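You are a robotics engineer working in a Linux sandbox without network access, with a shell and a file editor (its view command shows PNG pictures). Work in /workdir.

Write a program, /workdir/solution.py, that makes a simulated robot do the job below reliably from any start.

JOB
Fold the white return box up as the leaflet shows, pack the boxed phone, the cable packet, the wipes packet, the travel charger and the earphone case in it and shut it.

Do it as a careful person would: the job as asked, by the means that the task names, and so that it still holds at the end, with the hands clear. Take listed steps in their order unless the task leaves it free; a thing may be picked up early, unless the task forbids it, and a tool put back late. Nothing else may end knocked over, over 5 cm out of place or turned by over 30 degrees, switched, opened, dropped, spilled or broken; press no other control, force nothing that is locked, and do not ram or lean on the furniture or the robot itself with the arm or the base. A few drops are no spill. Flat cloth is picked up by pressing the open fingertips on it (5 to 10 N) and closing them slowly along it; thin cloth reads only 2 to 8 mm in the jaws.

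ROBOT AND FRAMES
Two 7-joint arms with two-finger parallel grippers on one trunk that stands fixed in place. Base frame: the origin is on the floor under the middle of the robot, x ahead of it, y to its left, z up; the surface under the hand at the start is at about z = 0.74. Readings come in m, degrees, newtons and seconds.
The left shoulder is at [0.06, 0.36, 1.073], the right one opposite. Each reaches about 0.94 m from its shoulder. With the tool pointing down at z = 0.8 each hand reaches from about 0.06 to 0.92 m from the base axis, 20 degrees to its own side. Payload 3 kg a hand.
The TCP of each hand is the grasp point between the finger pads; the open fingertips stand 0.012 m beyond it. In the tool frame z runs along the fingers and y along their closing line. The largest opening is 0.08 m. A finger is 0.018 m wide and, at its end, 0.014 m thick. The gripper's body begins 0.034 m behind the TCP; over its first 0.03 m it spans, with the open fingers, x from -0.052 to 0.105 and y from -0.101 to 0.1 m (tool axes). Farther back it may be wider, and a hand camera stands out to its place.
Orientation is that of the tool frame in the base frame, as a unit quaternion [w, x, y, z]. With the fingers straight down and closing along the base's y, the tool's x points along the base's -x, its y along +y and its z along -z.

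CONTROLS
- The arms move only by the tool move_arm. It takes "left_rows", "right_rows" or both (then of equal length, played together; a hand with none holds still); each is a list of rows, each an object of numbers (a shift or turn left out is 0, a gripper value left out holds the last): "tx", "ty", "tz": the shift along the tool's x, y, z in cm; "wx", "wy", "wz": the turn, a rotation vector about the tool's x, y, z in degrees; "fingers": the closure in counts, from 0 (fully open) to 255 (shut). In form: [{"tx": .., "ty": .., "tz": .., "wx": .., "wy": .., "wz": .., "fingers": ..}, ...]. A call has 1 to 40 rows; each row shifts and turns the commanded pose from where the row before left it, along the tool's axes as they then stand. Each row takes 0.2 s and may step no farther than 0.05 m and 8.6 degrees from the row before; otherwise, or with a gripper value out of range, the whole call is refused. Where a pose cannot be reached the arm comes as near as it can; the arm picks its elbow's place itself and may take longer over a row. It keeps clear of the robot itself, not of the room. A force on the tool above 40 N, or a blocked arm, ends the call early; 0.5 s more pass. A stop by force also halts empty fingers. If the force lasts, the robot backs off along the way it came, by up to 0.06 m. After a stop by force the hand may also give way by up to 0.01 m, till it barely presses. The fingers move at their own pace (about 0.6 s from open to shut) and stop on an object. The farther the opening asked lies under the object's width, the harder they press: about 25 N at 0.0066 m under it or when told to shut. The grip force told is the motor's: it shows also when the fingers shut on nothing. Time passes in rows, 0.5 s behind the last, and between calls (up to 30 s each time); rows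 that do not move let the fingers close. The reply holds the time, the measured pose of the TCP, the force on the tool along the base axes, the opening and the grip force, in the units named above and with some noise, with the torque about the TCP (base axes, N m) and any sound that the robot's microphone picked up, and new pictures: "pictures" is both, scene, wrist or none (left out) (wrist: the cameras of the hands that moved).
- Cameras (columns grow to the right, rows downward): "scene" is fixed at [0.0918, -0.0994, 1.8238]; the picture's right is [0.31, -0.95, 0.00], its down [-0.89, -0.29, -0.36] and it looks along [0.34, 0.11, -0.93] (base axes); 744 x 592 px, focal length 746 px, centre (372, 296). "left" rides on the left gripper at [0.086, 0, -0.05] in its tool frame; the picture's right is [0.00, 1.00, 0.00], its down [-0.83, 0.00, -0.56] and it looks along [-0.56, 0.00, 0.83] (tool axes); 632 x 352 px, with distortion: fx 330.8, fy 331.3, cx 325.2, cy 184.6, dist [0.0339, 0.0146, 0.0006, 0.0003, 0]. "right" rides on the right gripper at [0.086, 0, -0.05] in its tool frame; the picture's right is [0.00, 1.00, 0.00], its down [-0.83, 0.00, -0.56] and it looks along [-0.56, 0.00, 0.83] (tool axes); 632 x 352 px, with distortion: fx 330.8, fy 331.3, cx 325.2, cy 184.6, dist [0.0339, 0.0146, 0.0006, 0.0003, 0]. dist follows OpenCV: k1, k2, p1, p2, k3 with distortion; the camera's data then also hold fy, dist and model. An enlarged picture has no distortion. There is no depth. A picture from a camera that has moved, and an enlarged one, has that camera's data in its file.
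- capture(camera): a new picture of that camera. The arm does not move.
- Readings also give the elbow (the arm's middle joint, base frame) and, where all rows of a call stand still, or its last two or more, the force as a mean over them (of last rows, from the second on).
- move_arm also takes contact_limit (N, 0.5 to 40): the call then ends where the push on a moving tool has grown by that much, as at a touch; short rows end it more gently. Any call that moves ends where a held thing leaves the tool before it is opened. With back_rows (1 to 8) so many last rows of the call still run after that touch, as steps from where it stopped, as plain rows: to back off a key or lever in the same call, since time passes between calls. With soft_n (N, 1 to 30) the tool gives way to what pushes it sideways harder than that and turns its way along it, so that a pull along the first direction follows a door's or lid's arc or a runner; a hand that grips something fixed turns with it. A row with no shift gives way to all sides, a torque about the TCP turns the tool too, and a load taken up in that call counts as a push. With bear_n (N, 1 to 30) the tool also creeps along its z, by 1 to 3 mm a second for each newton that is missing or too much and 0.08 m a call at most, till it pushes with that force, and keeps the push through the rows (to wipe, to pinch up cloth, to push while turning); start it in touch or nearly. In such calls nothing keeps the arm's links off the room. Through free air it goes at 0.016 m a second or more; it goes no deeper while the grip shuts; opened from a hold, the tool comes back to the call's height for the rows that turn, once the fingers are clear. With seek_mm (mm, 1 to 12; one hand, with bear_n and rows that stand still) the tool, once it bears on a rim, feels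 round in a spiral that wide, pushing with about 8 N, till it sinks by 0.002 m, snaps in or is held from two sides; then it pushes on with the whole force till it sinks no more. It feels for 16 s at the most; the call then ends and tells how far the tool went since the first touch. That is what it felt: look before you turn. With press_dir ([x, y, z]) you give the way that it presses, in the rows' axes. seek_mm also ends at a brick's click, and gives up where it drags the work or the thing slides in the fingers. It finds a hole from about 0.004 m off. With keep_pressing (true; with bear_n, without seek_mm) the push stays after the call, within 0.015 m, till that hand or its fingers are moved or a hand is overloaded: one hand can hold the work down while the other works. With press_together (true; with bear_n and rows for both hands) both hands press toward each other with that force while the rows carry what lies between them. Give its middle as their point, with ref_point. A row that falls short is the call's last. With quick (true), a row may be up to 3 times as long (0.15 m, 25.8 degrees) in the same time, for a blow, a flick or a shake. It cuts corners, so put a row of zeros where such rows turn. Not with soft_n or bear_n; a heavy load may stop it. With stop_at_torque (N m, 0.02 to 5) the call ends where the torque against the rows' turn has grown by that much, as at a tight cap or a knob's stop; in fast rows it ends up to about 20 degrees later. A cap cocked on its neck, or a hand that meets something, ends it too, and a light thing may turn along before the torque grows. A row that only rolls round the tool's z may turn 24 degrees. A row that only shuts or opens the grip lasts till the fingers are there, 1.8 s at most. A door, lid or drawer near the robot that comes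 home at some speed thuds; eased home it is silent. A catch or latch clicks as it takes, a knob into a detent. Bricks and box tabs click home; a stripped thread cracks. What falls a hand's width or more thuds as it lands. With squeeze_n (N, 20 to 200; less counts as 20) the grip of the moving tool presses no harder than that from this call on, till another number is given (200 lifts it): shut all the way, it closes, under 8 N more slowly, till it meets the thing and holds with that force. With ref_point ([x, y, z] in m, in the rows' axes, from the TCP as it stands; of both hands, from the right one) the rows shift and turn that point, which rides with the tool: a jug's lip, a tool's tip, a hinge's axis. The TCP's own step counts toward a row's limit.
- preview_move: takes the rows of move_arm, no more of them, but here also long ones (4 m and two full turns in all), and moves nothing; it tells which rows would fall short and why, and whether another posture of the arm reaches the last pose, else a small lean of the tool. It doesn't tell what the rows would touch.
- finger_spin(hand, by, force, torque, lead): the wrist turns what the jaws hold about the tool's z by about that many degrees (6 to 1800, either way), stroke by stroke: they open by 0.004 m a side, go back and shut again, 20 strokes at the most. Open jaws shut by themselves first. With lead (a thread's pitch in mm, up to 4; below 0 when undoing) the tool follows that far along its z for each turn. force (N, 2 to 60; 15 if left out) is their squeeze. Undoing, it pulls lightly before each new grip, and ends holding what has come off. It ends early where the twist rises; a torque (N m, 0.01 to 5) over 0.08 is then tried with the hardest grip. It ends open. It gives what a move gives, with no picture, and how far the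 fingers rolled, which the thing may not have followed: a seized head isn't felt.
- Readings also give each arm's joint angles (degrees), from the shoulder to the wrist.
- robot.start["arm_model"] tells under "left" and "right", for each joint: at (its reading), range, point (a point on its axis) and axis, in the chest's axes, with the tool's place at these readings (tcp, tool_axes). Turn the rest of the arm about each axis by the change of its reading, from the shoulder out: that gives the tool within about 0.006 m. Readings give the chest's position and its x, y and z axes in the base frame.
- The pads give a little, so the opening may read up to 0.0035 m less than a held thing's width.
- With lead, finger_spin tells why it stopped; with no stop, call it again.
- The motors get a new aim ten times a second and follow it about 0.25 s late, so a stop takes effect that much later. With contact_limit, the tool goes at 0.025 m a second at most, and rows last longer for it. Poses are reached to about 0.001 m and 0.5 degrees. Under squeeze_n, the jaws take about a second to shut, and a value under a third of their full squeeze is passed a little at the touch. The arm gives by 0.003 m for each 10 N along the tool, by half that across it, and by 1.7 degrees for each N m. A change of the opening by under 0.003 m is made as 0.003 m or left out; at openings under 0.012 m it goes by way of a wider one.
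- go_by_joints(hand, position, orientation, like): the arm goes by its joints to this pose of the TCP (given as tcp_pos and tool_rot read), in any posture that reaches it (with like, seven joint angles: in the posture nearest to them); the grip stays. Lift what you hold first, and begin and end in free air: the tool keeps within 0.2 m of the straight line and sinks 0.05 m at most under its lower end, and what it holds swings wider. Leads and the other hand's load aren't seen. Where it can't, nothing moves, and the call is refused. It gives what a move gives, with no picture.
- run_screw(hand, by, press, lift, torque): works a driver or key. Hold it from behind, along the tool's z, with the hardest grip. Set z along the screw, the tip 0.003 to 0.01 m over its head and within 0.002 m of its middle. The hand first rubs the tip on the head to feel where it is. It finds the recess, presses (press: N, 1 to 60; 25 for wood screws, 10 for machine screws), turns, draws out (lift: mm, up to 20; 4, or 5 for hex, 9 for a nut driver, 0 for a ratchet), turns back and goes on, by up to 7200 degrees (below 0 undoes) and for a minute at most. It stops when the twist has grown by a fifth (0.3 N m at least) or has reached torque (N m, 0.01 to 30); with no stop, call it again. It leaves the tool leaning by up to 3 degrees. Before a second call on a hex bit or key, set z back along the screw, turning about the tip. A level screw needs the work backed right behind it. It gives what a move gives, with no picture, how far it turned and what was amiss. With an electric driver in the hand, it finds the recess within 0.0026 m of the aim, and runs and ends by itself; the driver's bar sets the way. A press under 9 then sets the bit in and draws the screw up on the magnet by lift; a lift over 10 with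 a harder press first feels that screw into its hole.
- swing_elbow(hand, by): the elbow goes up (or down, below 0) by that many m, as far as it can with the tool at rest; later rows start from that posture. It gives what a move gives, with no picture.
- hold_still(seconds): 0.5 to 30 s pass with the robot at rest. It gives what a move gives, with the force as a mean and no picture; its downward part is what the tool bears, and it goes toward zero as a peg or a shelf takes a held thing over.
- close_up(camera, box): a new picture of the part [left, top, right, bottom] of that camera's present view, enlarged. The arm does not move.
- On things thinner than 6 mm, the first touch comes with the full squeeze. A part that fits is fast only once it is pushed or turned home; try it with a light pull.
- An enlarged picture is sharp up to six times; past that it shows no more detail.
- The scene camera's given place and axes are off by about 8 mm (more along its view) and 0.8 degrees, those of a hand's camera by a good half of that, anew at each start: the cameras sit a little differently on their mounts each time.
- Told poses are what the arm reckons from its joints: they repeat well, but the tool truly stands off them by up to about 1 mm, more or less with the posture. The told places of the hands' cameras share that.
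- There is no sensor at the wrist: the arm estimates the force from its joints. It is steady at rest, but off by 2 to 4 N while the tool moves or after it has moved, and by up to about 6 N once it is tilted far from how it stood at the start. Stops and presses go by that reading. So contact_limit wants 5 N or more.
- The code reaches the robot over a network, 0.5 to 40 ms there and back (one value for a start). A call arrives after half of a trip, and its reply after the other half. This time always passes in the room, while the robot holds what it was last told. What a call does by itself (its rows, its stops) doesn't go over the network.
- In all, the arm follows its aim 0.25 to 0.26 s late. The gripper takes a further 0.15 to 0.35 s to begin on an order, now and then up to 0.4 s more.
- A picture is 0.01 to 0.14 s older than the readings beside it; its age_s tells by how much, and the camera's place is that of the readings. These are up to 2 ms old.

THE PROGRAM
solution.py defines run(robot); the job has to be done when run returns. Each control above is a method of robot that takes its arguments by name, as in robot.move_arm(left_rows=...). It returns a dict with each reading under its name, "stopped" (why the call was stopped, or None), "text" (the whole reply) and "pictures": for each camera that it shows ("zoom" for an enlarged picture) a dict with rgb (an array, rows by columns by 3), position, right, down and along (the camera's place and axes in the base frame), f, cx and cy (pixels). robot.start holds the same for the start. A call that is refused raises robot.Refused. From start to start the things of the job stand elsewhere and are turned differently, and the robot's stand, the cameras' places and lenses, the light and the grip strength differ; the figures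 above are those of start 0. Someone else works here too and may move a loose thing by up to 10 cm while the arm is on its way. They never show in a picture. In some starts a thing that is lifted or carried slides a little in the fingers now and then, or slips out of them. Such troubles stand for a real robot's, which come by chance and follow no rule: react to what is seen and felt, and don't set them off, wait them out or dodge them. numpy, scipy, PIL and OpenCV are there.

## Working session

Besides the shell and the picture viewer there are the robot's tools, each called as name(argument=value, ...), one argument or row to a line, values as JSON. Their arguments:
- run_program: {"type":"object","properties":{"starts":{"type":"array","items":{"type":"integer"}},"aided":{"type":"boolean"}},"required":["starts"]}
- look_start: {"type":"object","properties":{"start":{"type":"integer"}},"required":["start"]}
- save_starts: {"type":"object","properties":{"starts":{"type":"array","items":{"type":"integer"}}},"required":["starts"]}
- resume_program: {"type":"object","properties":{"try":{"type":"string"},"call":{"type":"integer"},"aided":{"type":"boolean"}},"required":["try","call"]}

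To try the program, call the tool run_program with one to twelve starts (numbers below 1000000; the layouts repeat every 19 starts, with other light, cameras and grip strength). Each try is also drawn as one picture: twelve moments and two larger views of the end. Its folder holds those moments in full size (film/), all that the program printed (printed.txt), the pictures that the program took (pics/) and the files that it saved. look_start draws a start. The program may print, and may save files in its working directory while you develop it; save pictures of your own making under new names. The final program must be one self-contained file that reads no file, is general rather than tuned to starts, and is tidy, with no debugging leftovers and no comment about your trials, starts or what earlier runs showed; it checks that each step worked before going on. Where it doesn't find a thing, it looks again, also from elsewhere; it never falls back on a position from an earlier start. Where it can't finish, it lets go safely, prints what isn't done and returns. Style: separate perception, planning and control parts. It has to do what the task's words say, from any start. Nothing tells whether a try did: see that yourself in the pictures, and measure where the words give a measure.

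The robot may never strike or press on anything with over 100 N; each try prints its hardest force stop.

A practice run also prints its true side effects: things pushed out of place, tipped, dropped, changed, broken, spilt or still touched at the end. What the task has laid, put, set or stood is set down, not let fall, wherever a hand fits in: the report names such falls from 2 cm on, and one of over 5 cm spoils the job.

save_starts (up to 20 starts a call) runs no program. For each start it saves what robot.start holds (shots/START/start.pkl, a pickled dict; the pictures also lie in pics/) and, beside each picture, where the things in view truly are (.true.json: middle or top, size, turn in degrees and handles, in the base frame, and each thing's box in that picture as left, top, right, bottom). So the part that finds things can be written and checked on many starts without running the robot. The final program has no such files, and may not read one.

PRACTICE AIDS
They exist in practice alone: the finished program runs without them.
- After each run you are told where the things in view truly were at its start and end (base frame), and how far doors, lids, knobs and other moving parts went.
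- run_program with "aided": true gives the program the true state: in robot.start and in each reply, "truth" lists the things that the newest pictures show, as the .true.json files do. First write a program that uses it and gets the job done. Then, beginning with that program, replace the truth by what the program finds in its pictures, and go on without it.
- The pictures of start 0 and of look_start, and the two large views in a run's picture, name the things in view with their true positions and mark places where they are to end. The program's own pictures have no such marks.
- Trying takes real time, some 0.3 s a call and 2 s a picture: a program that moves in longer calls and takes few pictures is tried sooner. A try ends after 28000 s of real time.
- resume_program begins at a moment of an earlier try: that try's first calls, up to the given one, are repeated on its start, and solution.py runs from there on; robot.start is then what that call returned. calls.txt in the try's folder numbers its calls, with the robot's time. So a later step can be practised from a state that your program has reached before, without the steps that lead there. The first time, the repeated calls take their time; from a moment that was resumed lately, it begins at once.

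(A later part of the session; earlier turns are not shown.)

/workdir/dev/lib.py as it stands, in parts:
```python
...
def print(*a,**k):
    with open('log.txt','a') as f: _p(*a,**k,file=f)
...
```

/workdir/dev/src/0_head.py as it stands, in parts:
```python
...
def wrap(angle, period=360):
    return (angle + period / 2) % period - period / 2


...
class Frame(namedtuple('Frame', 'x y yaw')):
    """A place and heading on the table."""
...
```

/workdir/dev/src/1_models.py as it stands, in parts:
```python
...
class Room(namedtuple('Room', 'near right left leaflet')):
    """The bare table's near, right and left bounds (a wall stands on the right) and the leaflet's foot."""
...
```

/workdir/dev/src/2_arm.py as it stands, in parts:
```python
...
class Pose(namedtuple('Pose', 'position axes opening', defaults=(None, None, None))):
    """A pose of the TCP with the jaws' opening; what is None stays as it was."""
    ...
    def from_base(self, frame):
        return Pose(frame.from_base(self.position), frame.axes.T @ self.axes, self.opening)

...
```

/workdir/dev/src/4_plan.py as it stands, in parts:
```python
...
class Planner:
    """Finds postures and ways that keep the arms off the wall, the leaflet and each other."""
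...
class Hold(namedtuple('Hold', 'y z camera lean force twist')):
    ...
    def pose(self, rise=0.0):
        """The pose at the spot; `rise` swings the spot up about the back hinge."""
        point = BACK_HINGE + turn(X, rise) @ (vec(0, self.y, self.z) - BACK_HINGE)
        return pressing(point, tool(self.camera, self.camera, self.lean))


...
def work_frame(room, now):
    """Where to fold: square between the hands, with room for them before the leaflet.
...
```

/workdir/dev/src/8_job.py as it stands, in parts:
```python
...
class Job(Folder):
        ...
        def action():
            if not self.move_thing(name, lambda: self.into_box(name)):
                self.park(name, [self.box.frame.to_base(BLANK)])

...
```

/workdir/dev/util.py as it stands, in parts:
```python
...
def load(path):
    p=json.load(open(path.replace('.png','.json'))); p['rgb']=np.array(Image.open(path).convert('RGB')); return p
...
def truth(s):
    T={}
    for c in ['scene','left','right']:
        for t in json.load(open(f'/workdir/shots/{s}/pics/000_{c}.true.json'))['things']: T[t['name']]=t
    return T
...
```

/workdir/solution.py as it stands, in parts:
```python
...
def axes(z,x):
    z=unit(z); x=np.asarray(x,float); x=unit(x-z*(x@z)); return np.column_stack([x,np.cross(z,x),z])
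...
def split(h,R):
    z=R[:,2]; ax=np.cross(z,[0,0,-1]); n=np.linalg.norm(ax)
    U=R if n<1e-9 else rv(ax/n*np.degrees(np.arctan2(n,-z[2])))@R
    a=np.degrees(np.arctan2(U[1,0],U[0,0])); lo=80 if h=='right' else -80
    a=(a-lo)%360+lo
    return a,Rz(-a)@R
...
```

```bash
cd /workdir/dev/src; cat 8_job.py; cat ../fake.py; cat ../all.sh ../S.py ../last.sh
```

```text
# ======================================================================================
# Control: moving the things and the blank, and the job as a whole
# ======================================================================================

Transfer = namedtuple('Transfer', 'grip target floor')
HOVER = 0.085


class Job(Folder):

    # ---- finding everything ----

    def survey(self):
        self.arms.move({hand: [self.arms.aims[hand].at_height(1.2).opened(OPEN)] for hand in HANDS})
        views = []
        for number in (1, 0, 2, 3):
            self.arms.move({hand: [outlook(hand, number)] for hand in HANDS})
            views += [self.eyes.view(hand) for hand in HANDS]
            if number != 1:
                self.eyes.learn_colours(views)
                self.box = self.eyes.find_blank(views[-4:])
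                if self.box:
                    self.room = find_room(views)
                    self.planner = Planner(self.room)
                    return
        raise Failed('the flat box is not in sight')

    def calibrate(self):
        """Look at the flat blank from several sides, to learn how the cameras sit on the hands."""
        views = []
        for hand, y, own in ((self.front_hand, -0.1, -Y), (self.lid_hand, 0.2, Y)):
            for shift, z, camera in ((0.1 * self.near, 0.16, self.near), (0.05 * own, 0.12, own), (0 * own, 0.2, own),
                                     (0.08 * self.near, 0.2, -self.near)):
                pose = Pose(vec(0, y, z) + shift, tool(camera), OPEN).to_base(self.box.frame)
                if self.planner.room_for(hand, [pose], self.arms.posture(OTHER[hand])) >= 0:
                    self.travel(hand, [pose])
                    views.append(self.eyes.view(hand))
            self.retire(hand)
            views.append(self.eyes.view(hand))
        box = self.eyes.calibrate(views, self.box)
        if not box:
            self.survey()
            raise Failed('the pictures of the flat box do not agree')
        self.box = box

    def search(self, names):
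        """Look for these things all over the table and in the box."""
        def allowed(place):
            return self.room.inset(place) > -0.02 and self.room.leaflet_gap(place) > 0

        found = {name: [] for name in names}
        for number in range(len(OUTLOOKS)):
            for hand in HANDS:
                self.retire(hand, number)
            for view in [self.eyes.view(hand) for hand in HANDS]:
                for name in names:
                    found[name] += [s for s in [sight_thing(view, name, allowed)] if s and s.whole > 0.55]
            if all(any(s.whole > 0.9 for s in sightings) for sightings in found.values()):
                break
        for name, sightings in found.items():
            if not sightings:
                raise Failed('the %s is not in sight' % name)
            self.things[name] = min(sightings, key=lambda s: s.misfit + 0.01 * (1 - s.whole)).frame

    # ---- moving a thing ----

    def floor_under(self, frame):
        """How high a thing at this frame lies over the table."""
        x, y, _ = self.box.frame.from_base(frame.origin)
        return BOARD if abs(x) < 0.1 and abs(y) < 0.08 else 0.0

    def obstacles(self, name):
        others = [THINGS[other].points(frame) + UP * self.floor_under(frame)
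                  for other, frame in self.things.items() if other != name]
        return np.concatenate([self.box.points(set(PANELS) - {'floor'}), *others])

    def carry_way(self, name, transfer):
        """The poses that carry a thing to above its target with the arm clear, or None."""
        grip, source, obstacles = transfer.grip, self.things[name], self.obstacles(name)
        start, end = grip.at(source, self.floor_under(source)), grip.at(transfer.target, transfer.floor)
        other = Posture.solve(OTHER[grip.hand], outlook(OTHER[grip.hand]))
        if any(self.planner.room_for(grip.hand, [pose], other) < 0 for pose in (start, end)):
            return None
        for path in carry_ways(self.room, self.box, grip, THINGS[name], start, end, obstacles):
            if self.planner.room_for(grip.hand, [start.shifted(UP * HOVER), start, *path, end], other) >= 0:
                return path
        return None

    def free_grips(self, name, spans, offset=0.0, leans=(0,)):
        """The grips that leave the fingers room round the thing, those of the nearer hand first."""
        frame, obstacles = self.things[name], self.obstacles(name)
        for hand in sorted(HANDS, key=lambda hand: -SIDE[hand] * frame.y):
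            for grip in grips(name, frame, hand, spans, offset, leans):
                if min(grip.at(frame, self.floor_under(frame) + z).gap(obstacles) for z in (0, 0.03, 0.06)) > MM:
                    yield grip

    def into_box(self, name):
        """Transfers that put a thing in its slot."""
        slot = SLOTS[name]
        x, y, yaw = slot_frame(name, self.box.frame)
        return [Transfer(grip, Frame(x, y, yaw + 180 * (k < 0)), BOARD)
                for k in (1, -1) for grip in self.free_grips(name, [slot.span], k * slot.offset)]

    def onto_table(self, name, zones):
        """Transfers that put a thing on a free place outside these zones."""
        zones = zones + [THINGS[other].footprint(frame) for other, frame in self.things.items() if other != name]
        places = parking_places(self.room, name, self.things[name], zones)
        for lean in (0, 15, 30):
            choices = list(self.free_grips(name, (1, 0), leans=[lean]))
            yield from (Transfer(grip, place, 0.0) for place in places[:40:4] for grip in choices)

    def move_thing(self, name, transfers):
        """Take a thing and set it down, by the first workable one of the transfers that the function lists."""
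        for _ in range(4):
            transfer, path = next(((t, path) for t in transfers() for path in [self.carry_way(name, t)] if path),
                                  (None, None))
            if not transfer:
                return False
            grip, source = transfer.grip, self.things[name]
            start = grip.at(source, self.floor_under(source))
            self.retire(OTHER[grip.hand])
            self.travel(grip.hand, [start.shifted(UP * HOVER), start, *path, grip.at(transfer.target, transfer.floor)])
            self.arms.move({grip.hand: [start.shifted(UP * HOVER)]})
            self.sight(grip.hand, name)
            if (np.linalg.norm(self.things[name].origin - source.origin) < 0.015
                    and abs(wrap(self.things[name].yaw - source.yaw)) < 10):
                self.take(name, grip)
                self.put(name, transfer)
                return True
        raise Failed('the %s does not stay where it is' % name)

    def sight(self, hand, name):
        """Find a thing anew from where the hand is, or else from afar."""
        frame = self.things[name]
        seen = sight_thing(self.eyes.view(hand), name, lambda place: np.linalg.norm(place - frame.origin) < 0.16,
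                           self.floor_under(frame))
        if seen:
            self.things[name] = seen.frame._replace(yaw=frame.yaw + wrap(seen.frame.yaw - frame.yaw, 180))
        else:
            self.search([name])
            raise Failed('the %s is no longer where it was' % name)

    def take(self, name, grip):
        hand, frame = grip.hand, self.things[name]
        pose = grip.at(frame, self.floor_under(frame))
        self.arms.move({hand: [pose.shifted(UP * 0.045), pose.shifted(UP * 0.022)]})
        self.arms.move({hand: [pose]}, contact_limit=8)
        self.arms.move({hand: [STILL.opened(0)]}, squeeze_n=35)
        self.arms.wait(0.5)
        if not -6 * MM < self.arms.pose(hand).opening - grip.width < 3 * MM:
            raise Failed('the fingers did not close on the %s' % name)

    def put(self, name, transfer):
        grip, hand = transfer.grip, transfer.grip.hand
        start, end = self.arms.aims[hand], grip.at(transfer.target, transfer.floor)
        path = self.carry_way(name, transfer) or carry_path([start, end], grip, THINGS[name], self.obstacles(name))
        self.arms.move({hand: path})
        if transfer.floor:
            self.look(hand, move=False)
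            x, y, yaw = slot_frame(name, self.box.frame)
            transfer = transfer._replace(target=Frame(x, y, transfer.target.yaw + wrap(yaw - transfer.target.yaw, 180)))
            end = grip.at(transfer.target, transfer.floor).opened(None)
            self.arms.move({hand: [end.at_height(path[-1].position[2])]})
        self.arms.attempt({hand: [end.shifted(-UP * MM).opened(None)]}, contact_limit=8)
        self.arms.move({hand: [STILL.opened(grip.width + 6 * MM), STILL]})
        self.things[name] = transfer.target
        self.arms.move({hand: [self.arms.aims[hand].shifted(UP * HOVER), STILL.opened(OPEN)]})
        self.sight(hand, name)

    def park(self, name, zones):
        if not self.move_thing(name, lambda: self.onto_table(name, zones)):
            raise Failed('there is no way to move the %s' % name)

    def pack(self, name):
        def action():
            if not self.move_thing(name, lambda: self.into_box(name)):
                self.park(name, [self.box.frame.to_base(BLANK)])

        def done():
            x, y, _ = self.box.frame.from_base(THINGS[name].footprint(self.things[name])).T
            return np.abs(x).max() < 0.0935 and y.min() > -0.0685 and y.max() < 0.078

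        self.release()
        self.insist('packing the %s' % name, action, done, 5)
        self.packed.append(name)

    # ---- moving the blank ----

    def make_room(self):
        """Put aside the things that lie where the blank has to go or the fingers have to work."""
        def in_the_way():
            frames = frames_between(self.box.frame, work_frame(self.room, self.box.frame), 6)
            zones = [frame.to_base(BLANK) for frame in frames]
            for name, frame in self.things.items():
                corners = THINGS[name].footprint(frame)
                if polygon_gap(corners, zones[-1]) < 0.035 or min(polygon_gap(corners, z) for z in zones) < 0.012:
                    return name, zones
            return None

        self.insist('making room', lambda: self.park(*in_the_way()), lambda: not in_the_way(), 9)

    def cage_choice(self, frames):
        """The corners and the ways for the cameras that leave the arms most room all along these frames."""
        hands, best = (self.front_hand, self.lid_hand), (TIGHT, None)
        for k, *cameras in itertools.product((1, -1), (-Y, self.near), (Y, self.near)):
            poses = cage(k, cameras, 6 * MM)
            margin = min(self.planner.room_for(hand, [pose.to_base(frame) for frame in frames])
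                         for hand, pose in zip(hands, poses))
            best = max(best, (margin, (k, cameras)), key=lambda choice: choice[0])
            if margin >= 0:
                break
        if not best[1]:
            raise Failed('the hands have no room to move the box')
        return best[1]

    def shift_blank(self):
        """Slide the flat blank to the work place between two fingers that stand in opposite corners."""
        self.make_room()
        hands, target = (self.front_hand, self.lid_hand), work_frame(self.room, self.box.frame)
        frames = frames_between(self.box.frame, target, 4)
        k, cameras = self.cage_choice(frames)
        for hand in hands:
            self.retire(hand)
        for hand, pose in zip(hands, cage(k, cameras, 6 * MM)):
            self.travel(hand, [pose.shifted(UP * 0.12).opened(OPEN).to_base(frames[0])] + [pose.to_base(f) for f in frames])
        self.box = locate_box([self.eyes.view(hand) for hand in hands], self.box, {}) or self.box
        if np.linalg.norm(self.box.frame.origin - frames[0].origin) > 0.015:
            raise Failed('the box has been moved')

        def poses(gap, heights, frames):
            return {hand: [pose.shifted(UP * height).to_base(frame) for frame in frames]
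                    for hand, pose, height in zip(hands, cage(k, cameras, gap), heights)}

        here = [self.box.frame]
        for height, step in ((0.06, 0.015), (0.008, 0.02), (-2 * MM, 3 * MM)):
            self.arms.move(poses(6 * MM, [height] * 2, here), step)
        heights = [self.arms.pose(hand).position[2] - TABLE_Z - TIP for hand in hands]
        self.arms.move(poses(6 * MM, heights, here))
        self.arms.move(poses(1.5 * MM, heights, here), 3 * MM)
        reach = np.abs(target.to_base(BLANK) - self.box.frame.to_base(BLANK)).max()
        self.arms.move(poses(1.5 * MM, heights, frames_between(self.box.frame, target, 3 + int(reach / 0.008))))
        self.box = self.box.moved(target)
        self.arms.move(poses(4 * MM, heights, [target]))
        self.arms.move(poses(4 * MM, [0.1] * 2, [target]))
        for hand in hands:
            self.watch(hand)
        self.look(self.front_hand, move=False)

    def place_blank(self):
        def done():
            target = work_frame(self.room, self.box.frame)
            return np.abs(target.to_base(BLANK) - self.box.frame.to_base(BLANK)).max() < 0.015

        self.insist('moving the flat box', self.shift_blank, done)
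        self.make_room()

    # ---- the job ----

    def steps(self):
        return [('find the box', self.survey),
                ('set up the cameras', lambda: self.insist('setting up the cameras', self.calibrate)),
                ('find the things', lambda: self.search(THINGS)),
                ('lay the flat box between the hands', self.place_blank),
                ('fold the sides up', self.fold_sides),
                ('fold the front ears in', lambda: self.fold_ears(-1, ON_LID)),
                ('raise the front wall', self.raise_front_wall),
                ('roll the front wall over and lock it', self.lock_front_wall),
                ('fold the back ears in', lambda: self.fold_ears(1, ON_WALL)),
                ('raise the back wall and the lid', self.raise_lid),
                ("fold the lid's wings and flap", self.fold_lid_rims),
                *(('pack the ' + name, lambda name=name: self.pack(name)) for name in THINGS),
                ('shut the box', self.shut)]

    def withdraw(self):
        if self.planner:
            self.let_go()
            for hand in HANDS:
                self.retire(hand)


def run(robot):
    job = Job(robot)
    steps = job.steps()
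    try:
        while steps:
            steps[0][1]()
            steps.pop(0)
        print('The box is folded, packed and shut.')
    except Failed as failure:
        print('Stopped: %s. Not done: %s.' % (failure, '; '.join(name for name, _ in steps)))
    try:
        job.withdraw()
    except Failed as failure:
        print('The hands could not be taken away: %s.' % failure)
#!/usr/bin/env python3
"""kinematic dry run of src/*: fake.py START..."""
import sys,pickle,traceback,time
from S import *
import S as G
def caller(name):
    f=sys._getframe()
    while f:
        if f.f_code.co_name==name: return f.f_locals
        f=f.f_back
def where():
    return '>'.join(f'{f.name}' for f in traceback.extract_stack() if f.filename=='SRC' and f.name not in('go','run','move','attempt','call','<lambda>','insist','fold_until'))
def room_of(st):
    f=f'/workdir/shots/room_{st%19}.pkl'
    if os.path.exists(f): r=pickle.load(open(f,'rb')); return Room(*r[:3],Frame(*r[3]))
    V=[View(util.load(f'/workdir/shots/{st}/pics/000_{c}.png'),c,None if c=='scene' else .08) for c in('scene','left','right')]
    for v in V: v.balance(table_colour([v]))
    if st==1: return Room(.33,-.68,.454,Frame(.8,-.05,0))
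    r=real_find_room(V[:1]); g=ground_grid(r.near+.03,r.near+.55,-.95,0,.004); px=V[0].project(g)
    b=cv2.morphologyEx((V[0].at(V[0].brown*V[0].usable,px)).astype(np.uint8),cv2.MORPH_OPEN,np.ones((5,5),np.uint8))
    n,l,stt,_=cv2.connectedComponentsWithStats(b); b=(b>0)&(stt[l,4]>300); ys=g[0,:,1]
    return r._replace(right=min(-.57,np.percentile(ys[b[b.any(1)].argmax(1)],6)))
real_find_room=find_room
class Fake:
    class Refused(Exception): pass
    def __init__(s,st):
        S0=pickle.load(open(f'/workdir/shots/{st}/start.pkl','rb')); s.T=util.truth(st); s.room=room_of(st); s.st=st
        s.P={h:Posture(h,S0[h+'_joint angles']) for h in HANDS}
        s.cmd={h:Pose(vec(*S0[h+'_tcp_pos']),np.diag([-1.,1,-1]),.08) for h in HANDS}; s.t=0; s.n=0; s.pics=0; s.start=s.reply(); s.said=set(); s.job=None
    def reply(s):
        r={'t':s.t,'stopped':None,'text':'','pictures':{h:None for h in HANDS}}
        for h in HANDS:
            p=s.cmd[h]; pos=p.position.copy(); pos[2]+=max(0,TABLE_Z-p.tip_corners()[:,2].min())
            r.update({h+'_tcp_pos':pos,h+'_tool_rot':np.roll(Rotation.from_matrix(p.axes).as_quat(),1),h+'_ft_force':[0,0,0],h+'_gripper_width':p.opening,h+'_joint angles':s.P[h].joints})
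        return r
    def check(s,bad,hands):
        def note(k,v,lim):
            if v<lim: bad[k]=min(bad.get(k,9),round(float(v),3))
        B={h:s.P[h].balls() for h in HANDS}
        g=np.linalg.norm(B['left'][:,None]-B['right'],axis=2)-BALL_RADII[:,None]-BALL_RADII; both=np.outer(BALL_LINKS==6,BALL_LINKS==6)
        note('hands',g[both].min(),.008); note('arms',g[~both].min(),.02)
        for h in hands:
            note(h+' play',s.P[h].play(),4); note(h+' wall',(B[h][:,1]-BALL_RADII).min()-s.room.right,.002); note(h+' leaflet',(s.room.leaflet_gap(B[h])-BALL_RADII).min(),0)
            note(h+' table',(B[h][:,2]-BALL_RADII).min()-TABLE_Z,.004)
            j=s.job
            if j and j.things:
                me=(caller('move_thing') or {}).get('name')
                for n,f in j.things.items():
                    if n!=me: note(h+' '+n,s.cmd[h].gap(THINGS[n].points(f)+UP*j.floor_under(f)),.002)
                w=s.w
                if 'travel' in w or 'move_thing' in w: 
                    g=s.cmd[h].gap(s.pts)
                    if g<-.001 and 'rise' not in w: p=min(s.pts,key=lambda p:s.cmd[h].gap(p[None])); bad[h+' box']=(round(g*1000,1),(j.box.frame.from_base(p)*1000).round(),((p-s.cmd[h].position)@s.cmd[h].axes*1000).round())
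    def move_arm(s,left_rows=None,right_rows=None,**k):
        s.w=where(); s.pts=s.job.box.points() if s.job.box else None; s.n+=1; bad={}; rows={h:v for h,v in(('left',left_rows),('right',right_rows)) if v}
        assert len(set(map(len,rows.values())))==1 and all(len(v)<=40 for v in rows.values())
        for i in range(max(map(len,rows.values()))):
            dt=.2
            for h,v in rows.items():
                r=v[i]; p=s.cmd[h]; g=lambda *k:np.array([r.get(x,0) for x in k]); t,w=g('tx','ty','tz')/100,g('wx','wy','wz')
                assert np.linalg.norm(t)<=.05 and np.linalg.norm(w)<=8.6,(t,w,where())
                o=.08*(1-r['fingers']/255) if 'fingers' in r else p.opening
                if caller('take') and o==0: o=caller('take')['grip'].width
                s.cmd[h]=Pose(p.position+p.axes@t,p.axes@from_rotvec(w),o)
                if 'contact_limit' in k: dt=max(dt,np.linalg.norm(t)/.025)
                P=s.P[h].toward(s.cmd[h])
                if P is None: bad[h+' no ik']=s.cmd[h].position.round(3)
                else: s.P[h]=P
            s.check(bad,rows); s.t+=dt
        s.t+=.5; s.say(bad); return s.reply()
    def say(s,bad):
        if bad: print('  ',s.n,where(),bad)
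    def go_by_joints(s,hand,position,orientation,like):
        s.w=where(); s.pts=s.job.box.points() if s.job.box else None; s.n+=1; bad={}; q0=s.P[hand].joints; dev=0
        for f in np.linspace(0,1,8):
            s.P[hand]=P=Posture(hand,q0+(np.array(like)-q0)*f); s.check(bad,[hand]); dev=max(dev,np.linalg.norm((P.turns[-1]@TCP_AT_ZERO+P.shifts[-1])*P.mirror-position))
        if dev>.03: bad['dev']=(round(float(dev),3),q0.round(),np.round(like))
        s.t+=2; s.say(bad); return s.reply()
    def capture(s,**k): s.n+=1; s.pics+=1; return s.reply()
    def hold_still(s,seconds): s.n+=1; s.t+=seconds; return s.reply()
def dry(st):
    f=Fake(st); T=f.T; B=T['white return box']
    Eyes.view=lambda s,h:s.arms.picture(h); Eyes.learn_colours=lambda s,v:None
    Eyes.find_blank=lambda s,v:Box(Frame(*B['centre'][:2],B['yaw']),{}); Eyes.calibrate=lambda s,v,b:(print('   cal views',len(v)) if len(v)<9 else 0,b)[1]
    G.find_room=lambda v:f.room
    G.locate_box=lambda v,b,r,l=():b
    G.sight_thing=lambda v,n,a,h=0:Sighting(f.job.things.get(n) or Frame(*T[n]['centre'][:2],T[n]['yaw']),0,1)
    def felt(s,h):
        p=caller('press')
        if p: return vec(0,0,27 if 'before' in p else 0)
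        p=caller('action')
        return p['edge'].out*(18 if 'before' in p else 0) if p and 'edge' in p else vec(0,0,0)
    Worker.felt=felt
    for n in THINGS:
        if n not in T: T[n]=[t for a in(st+19,st+38) if os.path.exists(f'/workdir/shots/{a}') for k,t in util.truth(a).items() if k==n][0] if 0 else {'centre':[.42,.3,0],'yaw':0}
    job=f.job=Job(f); t0=time.time(); print('START',st,np.round(f.room[:3],3),np.round(f.room.leaflet,2),'box',np.round(B['centre'][:2],2),B['yaw'],'work',np.round(work_frame(f.room,Frame(*B['centre'][:2],B['yaw'])),3))
    real=Job.put
    def put(s,name,tr):
        if not tr.floor: print('   park',name,tr.grip.hand,np.round(s.things[name],2),'->',np.round(tr.target,2),'lean %.0f'%np.degrees(np.arccos(-tr.grip.pose.axes[2,2])))
        real(s,name,tr)
    job.put=put.__get__(job)
    G.print=lambda *a:(_ for _ in()).throw(RuntimeError(*a,where()))
    try:
        for name,step in job.steps():
            t=time.time(); step()
            if time.time()-t>12: print('   slow',name,'%.0f'%(time.time()-t))
            if name.startswith(os.environ.get('UNTIL','~')): break
        job.withdraw()
    except (Failed,RuntimeError) as e: sys.stdout.write(' '.join(map(str,('   FAILED',name,e,[f.name for f in traceback.extract_tb(e.__context__.__traceback__)][1:] if e.__context__ else '')))+'\n')
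    print('   end t=%.0f calls=%d pics=%d cpu=%.0f'%(f.t,f.n,f.pics,time.time()-t0),flush=True)
if __name__=='__main__':
    for a in sys.argv[1:]: dry(int(a))
#!/bin/bash
export OMP_NUM_THREADS=1 OPENBLAS_NUM_THREADS=1; cd /workdir/dev
python3 fake.py 0 2 3 4 5 6 7 8 9 > /tmp/fa.txt 2>&1 & python3 fake.py 1 10 11 12 13 14 15 16 17 18 > /tmp/fb.txt 2>&1; wait
cat /tmp/fa.txt /tmp/fb.txt | sed 's/np.float64//g; s/array//g; s/  */ /g' | cut -c1-200
import glob,sys,json,os
sys.path.insert(0,'/workdir/dev')
import util
exec(compile(''.join(open(f).read() for f in sorted(glob.glob('/workdir/dev/src/*.py'))),'SRC','exec'))
np.set_printoptions(precision=3,suppress=True,linewidth=200)
def draw(view,box,reach=3*MM,scale=1):
    im=cv2.resize(view.rgb.astype(np.uint8),None,fx=scale,fy=scale,interpolation=cv2.INTER_CUBIC)
    u=cv2.resize(view.usable,None,fx=scale,fy=scale,interpolation=cv2.INTER_NEAREST); im[u==0]//=2
    t=trace_rim(view,box,reach); pl=box.placements(); A,S=(np.array(a)[t.panel] for a in zip(*pl.values()))
    for p,o in zip(view.project(np.einsum('nij,nj->ni',A,t.flat)+S),t.offset):
        cv2.circle(im,tuple(np.rint((p+.5)*scale-.5).astype(int)),1,(255,0,0) if np.isnan(o) else (0,200,0) if abs(o)<1.2*MM else (0,0,255),-1)
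    return im
#!/bin/bash
# last.sh [n] : logs of the newest run
n=$(ls runs | sort | tail -1 | cut -d_ -f1)
for d in runs/${n}_*; do echo "== $d"; sed "s/'//g" $d/log.txt 2>/dev/null | cut -c1-${1:-250}; tail -5 $d/printed.txt | cut -c1-300; done
```

```bash
cd /workdir; cat dev/util.py; ls runs/049_start5 runs/049_start5/pics | head -40; head -c 1500 runs/049_start5/calls.txt; python3 - <<'E'
import json
t=json.load(open('/workdir/runs/049_start5/truth.json'))
print(type(t), len(t)); 
x=t if isinstance(t,list) else list(t.values())
print(json.dumps(x[0])[:1500])
E
```

```text
import json,pickle,numpy as np,cv2
from PIL import Image
def load(path):
    p=json.load(open(path.replace('.png','.json'))); p['rgb']=np.array(Image.open(path).convert('RGB')); return p
def project(p,P):
    P=np.asarray(P,float); d=P-np.array(p['position'])
    z=d@np.array(p['along']); x=d@np.array(p['right'])/z; y=d@np.array(p['down'])/z
    if p.get('dist') is not None:
        k1,k2,p1,p2,k3=p['dist']; r2=x*x+y*y; g=1+k1*r2+k2*r2*r2+k3*r2**3
        x,y=x*g+2*p1*x*y+p2*(r2+2*x*x),y*g+p1*(r2+2*y*y)+2*p2*x*y
    return np.stack([p['cx']+p['f']*x,p['cy']+p.get('fy',p['f'])*y],-1)
def topview(p,z=0.74,xr=(0.15,1.15),yr=(-0.85,0.65),res=0.002):
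    xs=np.arange(xr[1],xr[0],-res); ys=np.arange(yr[1],yr[0],-res)
    X,Y=np.meshgrid(xs,ys,indexing='ij')
    uv=project(p,np.stack([X,Y,np.full_like(X,z)],-1)).astype(np.float32)
    return cv2.remap(p['rgb'],uv[...,0]-0.5,uv[...,1]-0.5,cv2.INTER_LINEAR)
def truth(s):
    T={}
    for c in ['scene','left','right']:
        for t in json.load(open(f'/workdir/shots/{s}/pics/000_{c}.true.json'))['things']: T[t['name']]=t
    return T
def sheet(ims,cols,path):
    h=max(i.shape[0] for i in ims); w=max(i.shape[1] for i in ims); rows=-(-len(ims)//cols)
    W=np.zeros((rows*h,cols*w,3),np.uint8)
    for k,i in enumerate(ims): W[(k//cols)*h:(k//cols)*h+i.shape[0],(k%cols)*w:(k%cols)*w+i.shape[1]]=i
    Image.fromarray(W).save(path)
runs/049_start5:
calls.txt
film
film.png
joints.txt
log.txt
pics
printed.txt
solution.py
trace.txt
truth.json

runs/049_start5/pics:
000_left.json
000_left.png
000_right.json
000_right.png
000_scene.json
000_scene.png
001_scene.json
001_scene.png
003_left.json
003_left.png
004_right.json
004_right.png
005_scene.json
005_scene.png
007_left.json
007_left.png
008_right.json
008_right.png
010_right.json
010_right.png
013_right.json
013_right.png
015_right.json
015_right.png
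018_right.json
018_right.png
020_right.json
1 0.1 s capture
2 2.0 s move_arm
3 2.0 s capture
4 2.0 s capture
5 2.0 s capture
6 3.5 s move_arm
7 3.5 s capture
8 3.5 s capture
9 6.9 s move_arm
10 6.9 s capture
11 8.0 s move_arm
12 8.1 s capture
13 11.0 s move_arm
14 11.0 s capture
15 14.1 s move_arm
16 14.1 s capture
17 17.0 s move_arm
18 17.0 s capture
19 19.9 s move_arm
20 19.9 s capture
21 23.4 s move_arm
22 25.7 s move_arm
23 25.7 s capture
24 26.8 s move_arm
25 26.8 s capture
26 29.8 s move_arm
27 29.8 s capture
28 32.7 s move_arm
29 32.7 s capture
30 35.6 s move_arm
31 35.7 s capture
32 38.6 s move_arm
33 38.6 s capture
34 40.9 s move_arm
35 41.0 s capture
36 41.0 s capture
37 44.6 s move_arm
38 45.7 s move_arm
39 46.8 s move_arm
40 48.1 s move_arm
41 49.5 s move_arm
42 49.5 s capture
43 49.5 s capture
44 49.5 s capture
45 50.6 s move_arm
46 51.7 s move_arm
47 52.8 s move_arm
48 54.2 s move_arm
49 55.5 s move_arm
50 55.5 s capture
51 55.5 s capture
52 55.5 s capture
53 56.5 s move_arm
54 57.6 s move_arm
55 58.7 s move_arm
56 60.0 s move_arm
57 61.3 s move_arm
58 61.4 s capture
<class 'dict'> 3
[0.6068285971328221, -0.047243384594306784, 0.74]
```

```bash
cd /workdir/dev; cat > harness.py <<'E'


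# ================= development harness (not part of the final program) =================
import pickle, traceback, time, base64, zlib
_L = open('log.txt', 'w'); _C = open('moves.txt', 'w'); _S = {'n': 0, 'truth': {}, 'job': None, 't': 0, 'step': 0}
_LOOKS, _CHECKS = [], []
_HOLDS = {k: v for k, v in globals().items() if isinstance(v, Hold)}
def _log(*a): _L.write('%d t%.0f ' % (_S['n'], _S['t']) + ' '.join(map(str, a)) + '\n'); _L.flush()
def _where(): return '>'.join(f.name for f in traceback.extract_stack() if f.name in _NAMES and f.name not in ('go', 'run', 'move', 'attempt', 'call', 'insist', 'fold_until'))
_NAMES = {n for c in (Arms, Worker, Folder, Job, Eyes) for n in vars(c)} - {'__init__'}
_PN = {('side', 1): 'right side', ('side', -1): 'left side', 'front': 'front wall', 'top': 'wall top', 'inner': 'inner wall', 'back': 'back wall', 'lid': 'lid', 'flap': 'lid flap', ('wing', 1): 'right lid wing', ('wing', -1): 'left lid wing'}
for _k, _a in ((1, 'right'), (-1, 'left')):
    for _e, _b in ((1, 'back'), (-1, 'front')): _PN['ear', _k, _e] = _a + ' ' + _b + ' ear'
def _short(n): return n if isinstance(n, str) else n[0] + ''.join('+' if k > 0 else '-' for k in n[1:])
def _true_fold(n):
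    t = _S['truth'].get('white return box ' + _PN[n]); return t.get('now') if t else None
def _f(v, k=1, d=0): return '[' + ' '.join('%.*f' % (d, x * k) for x in v) + ']'
class _Proxy:
    def __init__(s, robot): s.robot, s.start, s.Refused = robot, robot.start, robot.Refused; s.take(robot.start)
    def take(s, r):
        _S['t'] = r.get('t', _S['t'])
        for t in r.get('truth') or []: _S['truth'][t['name']] = dict(t, n=_S['n'])
    def __getattr__(s, name):
        def f(**k):
            _S['n'] += 1
            try: r = getattr(s.robot, name)(**k)
            except s.Refused as e: _log('REFUSED', name, _where(), e); raise
            s.take(r); j = _S['job']; out = []
            if name != 'capture':
                for h in HANDS:
                    if k.get(h + '_rows') or k.get('hand') == h or name == 'hold_still':
                        p, F = np.array(r[h + '_tcp_pos']), np.array(r[h + '_ft_force'])
                        if j.box: p, F = j.box.frame.from_base(p), F @ j.box.frame.axes
                        out.append('%s %s F%s w%.1f q%s' % (h[0], _f(p, 1000, 1), _f(F), r[h + '_gripper_width'] * 1000, _f(r[h + '_joint angles'])))
            heard = [l for l in r['text'].split('\n') if 'heard' in l or 'reach' in l or 'meet' in l]
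            _C.write('%d t%.1f %s %s %s %s %s\n' % (_S['n'], _S['t'], name, _where(), ' | '.join(out), r['stopped'] or '', ' '.join(heard)[:200])); _C.flush()
            if r['stopped'] and 'contact_limit' not in k or heard: _log('!', _where(), r['stopped'] or '', ' '.join(heard)[:200])
            return r
        return f
def _state(j):
    return dict(n=_S['n'], step=_S['step'], mounts=j.eyes.mounts.copy(), table=j.eyes.table.copy(), room=j.room and (*j.room[:3], tuple(j.room.leaflet)),
                box=j.box and (tuple(j.box.frame), dict(j.box.folds)), held=[k for k, v in _HOLDS.items() if v is j.held], things={k: tuple(v) for k, v in j.things.items()},
                packed=list(j.packed), aims={h: tuple(v) for h, v in j.arms.aims.items()}, adrift=set(j.arms.adrift), clicks=j.arms.clicks, truth=dict(_S['truth']))
def _restore(j, s):
    _S.update(n=s['n'], step=s['step'], truth={**s['truth'], **_S['truth']}); j.eyes.mounts.update(s['mounts']); j.eyes.table = s['table']
    if s['room']: j.room = Room(*s['room'][:3], Frame(*s['room'][3])); j.planner = Planner(j.room)
    if s['box']: j.box = Box(Frame(*s['box'][0]), s['box'][1])
    j.held = _HOLDS[s['held'][0]] if s['held'] else None; j.things = {k: Frame(*v) for k, v in s['things'].items()}; j.packed = s['packed']
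    j.arms.aims = {h: Pose(*v) for h, v in s['aims'].items()}; j.arms.adrift = s['adrift']; j.arms.clicks = s['clicks']
def _check(label):
    _CHECKS.append(dict(_state(_S['job']), label=label)); pickle.dump(_CHECKS, open('checks.pkl', 'wb'))
def _wrap(owner, name):
    def deco(fn):
        real = owner[name] if isinstance(owner, dict) else getattr(owner, name)
        new = lambda *a, **k: fn(real, *a, **k)
        owner.__setitem__(name, new) if isinstance(owner, dict) else setattr(owner, name, new)
    return deco
@_wrap(Eyes, 'view')
def _(real, s, hand):
    v = real(s, hand); v.n = _S['n']; return v
def _views(vs): return [(v.n, v.camera, _S['job'].eyes.mounts[v.camera].copy(), _S['job'].eyes.table.get(v.camera), zlib.compress(v.usable.tobytes())) for v in vs]
def _dump(rec): _LOOKS.append(dict(rec, n=_S['n'], truth=dict(_S['truth']))); pickle.dump(_LOOKS, open('looks.pkl', 'wb'))
def _box_error(b):
    t = _S['truth'].get('white return box')
    return '' if not t else 'err%s %.1f' % (_f((b.frame.origin - t['centre'])[:2], 1000, 1), wrap(b.frame.yaw - t['yaw']))
@_wrap(globals(), 'locate_box')
def _(real, views, box, ranges, *a, **k):
    t0 = time.process_time(); b = real(views, box, ranges, *a, **k)
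    _dump(dict(kind='box', views=_views(views), box=(tuple(box.frame), box.folds), ranges=ranges, args=(a, k), found=b and (tuple(b.frame), b.folds)))
    if not b: _log('look', _where(), 'NOT FOUND'); return b
    parts = []
    for n, v in b.folds.items():
        t = _true_fold(n) if n in _PN else None
        if n in ranges or (t is not None and abs(t - v) > 4): parts.append('%s%s %.0f/%s' % ('*' * (n in ranges), _short(n), v, '?' if t is None else '%.0f' % t))
    moved = np.linalg.norm(b.frame.origin - box.frame.origin) * 1000
    if parts or moved > 2 or 'hold' not in _where(): _log('look', _where().split('>')[-2:][0], 'moved %.0f' % moved, _box_error(b), ' '.join(parts), 'cpu %.0f' % (time.process_time() - t0))
    return b
@_wrap(globals(), 'sight_thing')
def _(real, view, name, allowed, height=0.0):
    s = real(view, name, allowed, height); t = _S['truth'].get(name); w = _where()
    if 'notice' not in w: _dump(dict(kind='thing', views=_views([view]), name=name, height=height, found=s and (tuple(s.frame), *s[1:])))
    if t:
        e = s and ((s.frame.origin - t['centre'])[:2], wrap(s.frame.yaw - t['yaw'], 180))
        if '>sight' in w or (s and s.whole > .9 and np.abs(e[0]).max() > .006):
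            _log('sight', w.split('>')[-2], name, s and 'err%s %.1f whole %.2f' % (_f(e[0], 1000, 1), e[1], s.whole), 'true in box', _f(_S['job'].box.frame.from_base(np.array(t['centre'])), 1000, 1), '%.1f' % wrap(t['yaw'] - _S['job'].box.frame.yaw, 180))
    return s
@_wrap(Worker, 'insist')
def _(real, s, what, action, *a, **k):
    def act():
        _check(what); action()
    return real(s, what, act, *a, **k)
@_wrap(Job, 'put')
def _(real, s, name, tr, *a, **k):
    _log('put', name, tr.grip.hand, _f(s.things[name], 1, 2), '->', _f(tr.target, 1, 2), 'lean %.0f' % np.degrees(np.arccos(-tr.grip.pose.axes[2, 2]))); return real(s, name, tr, *a, **k)
class _Stop(Exception): pass
_print = print
def print(*a):
    _print(*a); _log('PRINT', *a)
    if a[0].startswith('Trouble'):
        _S['troubles'] = _S.get('troubles', 0) + 1
        if _S['troubles'] > CONFIG['troubles']: raise _Stop()
@_wrap(Job, 'steps')
def _(real, j):
    _S['job'] = j; out = []
    if CONFIG['state']: _restore(j, pickle.loads(zlib.decompress(base64.b64decode(CONFIG['state']))))
    for i, (name, step) in enumerate(real(j)):
        def go(i=i, name=name, step=step):
            _S['step'] = i; _check('STEP ' + name); _log('==', name); step()
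            if i == 0: _log('room', _f(j.room[:3], 1, 3), _f(j.room.leaflet, 1, 3), 'box', _f(j.box.frame, 1, 3))
            if i == 1: _log('calibrated', _box_error(j.box), 'work', _f(work_frame(j.room, j.box.frame), 1, 3))
            if name.startswith(CONFIG['until']): _S['step'] = i + 1; _check('END'); raise _Stop()
        if i >= _S['step']: out.append((name, go))
    return out
_run = run
def run(robot):
    try: _run(_Proxy(robot))
    except _Stop: pass
    except Exception: _log(traceback.format_exc())
    _log('end cpu %.0f' % time.process_time(), ' '.join('%s %.0f' % (_short(n), _true_fold(n)) for n in _PN if _true_fold(n) is not None))
E
cat > build.py <<'E'
#!/usr/bin/env python3
"""build.py final | [until=NAME] [troubles=N] [resume=RUNDIR:CALL]   (build.py list RUNDIR shows checkpoints)"""
import sys,glob,pickle,zlib,base64
src=''.join(open(f).read() for f in sorted(glob.glob('/workdir/dev/src/*.py')))
a=sys.argv[1:]
def checks(r): return pickle.load(open(glob.glob(f'/workdir/runs/{r}*/checks.pkl')[0] if '_start' not in r else f'/workdir/runs/{r}/checks.pkl','rb'))
if a and a[0]=='list':
    print('; '.join('%d %s'%(c['n'],c['label']) for c in checks(a[1]))); sys.exit()
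if a!=['final']:
    o=dict(x.split('=',1) for x in a); state=None
    if 'resume' in o:
        r,n=o['resume'].split(':'); c=[c for c in checks(r) if c['n']==int(n)][-1]; print('resume',r,n,c['label'])
        state=base64.b64encode(zlib.compress(pickle.dumps(c))).decode()
    src+=open('/workdir/dev/harness.py').read()+'CONFIG = %r\n'%dict(until=o.get('until','~'),troubles=int(o.get('troubles',2)),state=state)
    if 'extra' in o: src+=open(o['extra']).read()
open('/workdir/solution.py','w').write(src); compile(src,'solution.py','exec'); print('built',len(src.splitlines()),'lines')
E
python3 - <<'E'
import re
p='/workdir/dev/src/8_job.py'; s=open(p).read()
s=s.replace("heights = [self.arms.pose(hand).position[2] - TABLE_Z - TIP for hand in hands]","heights = [np.clip(self.arms.pose(hand).position[2] - TABLE_Z - TIP, -1.2 * MM, 1.2 * MM) for hand in hands]")
open(p,'w').write(s)
E
python3 build.py troubles=2; cd /tmp && mkdir -p hz && cd hz && python3 -c "
import sys; sys.path.insert(0,'/workdir'); import solution; print('ok')"; python3 - <<'E'
import json
print(json.dumps(json.load(open('/workdir/shots/8/pics/000_scene.true.json'))['things'][:3])[:1500])
E
```

```text
built 2060 lines
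ok
[{"name": "white return box", "centre": [0.502, -0.014, 0.741], "size": [0.203, 0.163, 0.003], "yaw": 177.0, "tilt": 0, "foot_top_z": [0.74, 0.743], "box": [318, 258, 449, 385]}, {"name": "boxed phone", "centre": [0.452, 0.429, 0.748], "size": [0.132, 0.058, 0.017], "yaw": -30.0, "tilt": 0, "foot_top_z": [0.74, 0.757], "box": [94, 242, 162, 306]}, {"name": "white return box inside", "top": [0.502, -0.015, 0.743], "size": [0.176, 0.126], "yaw": 177.0}]
```

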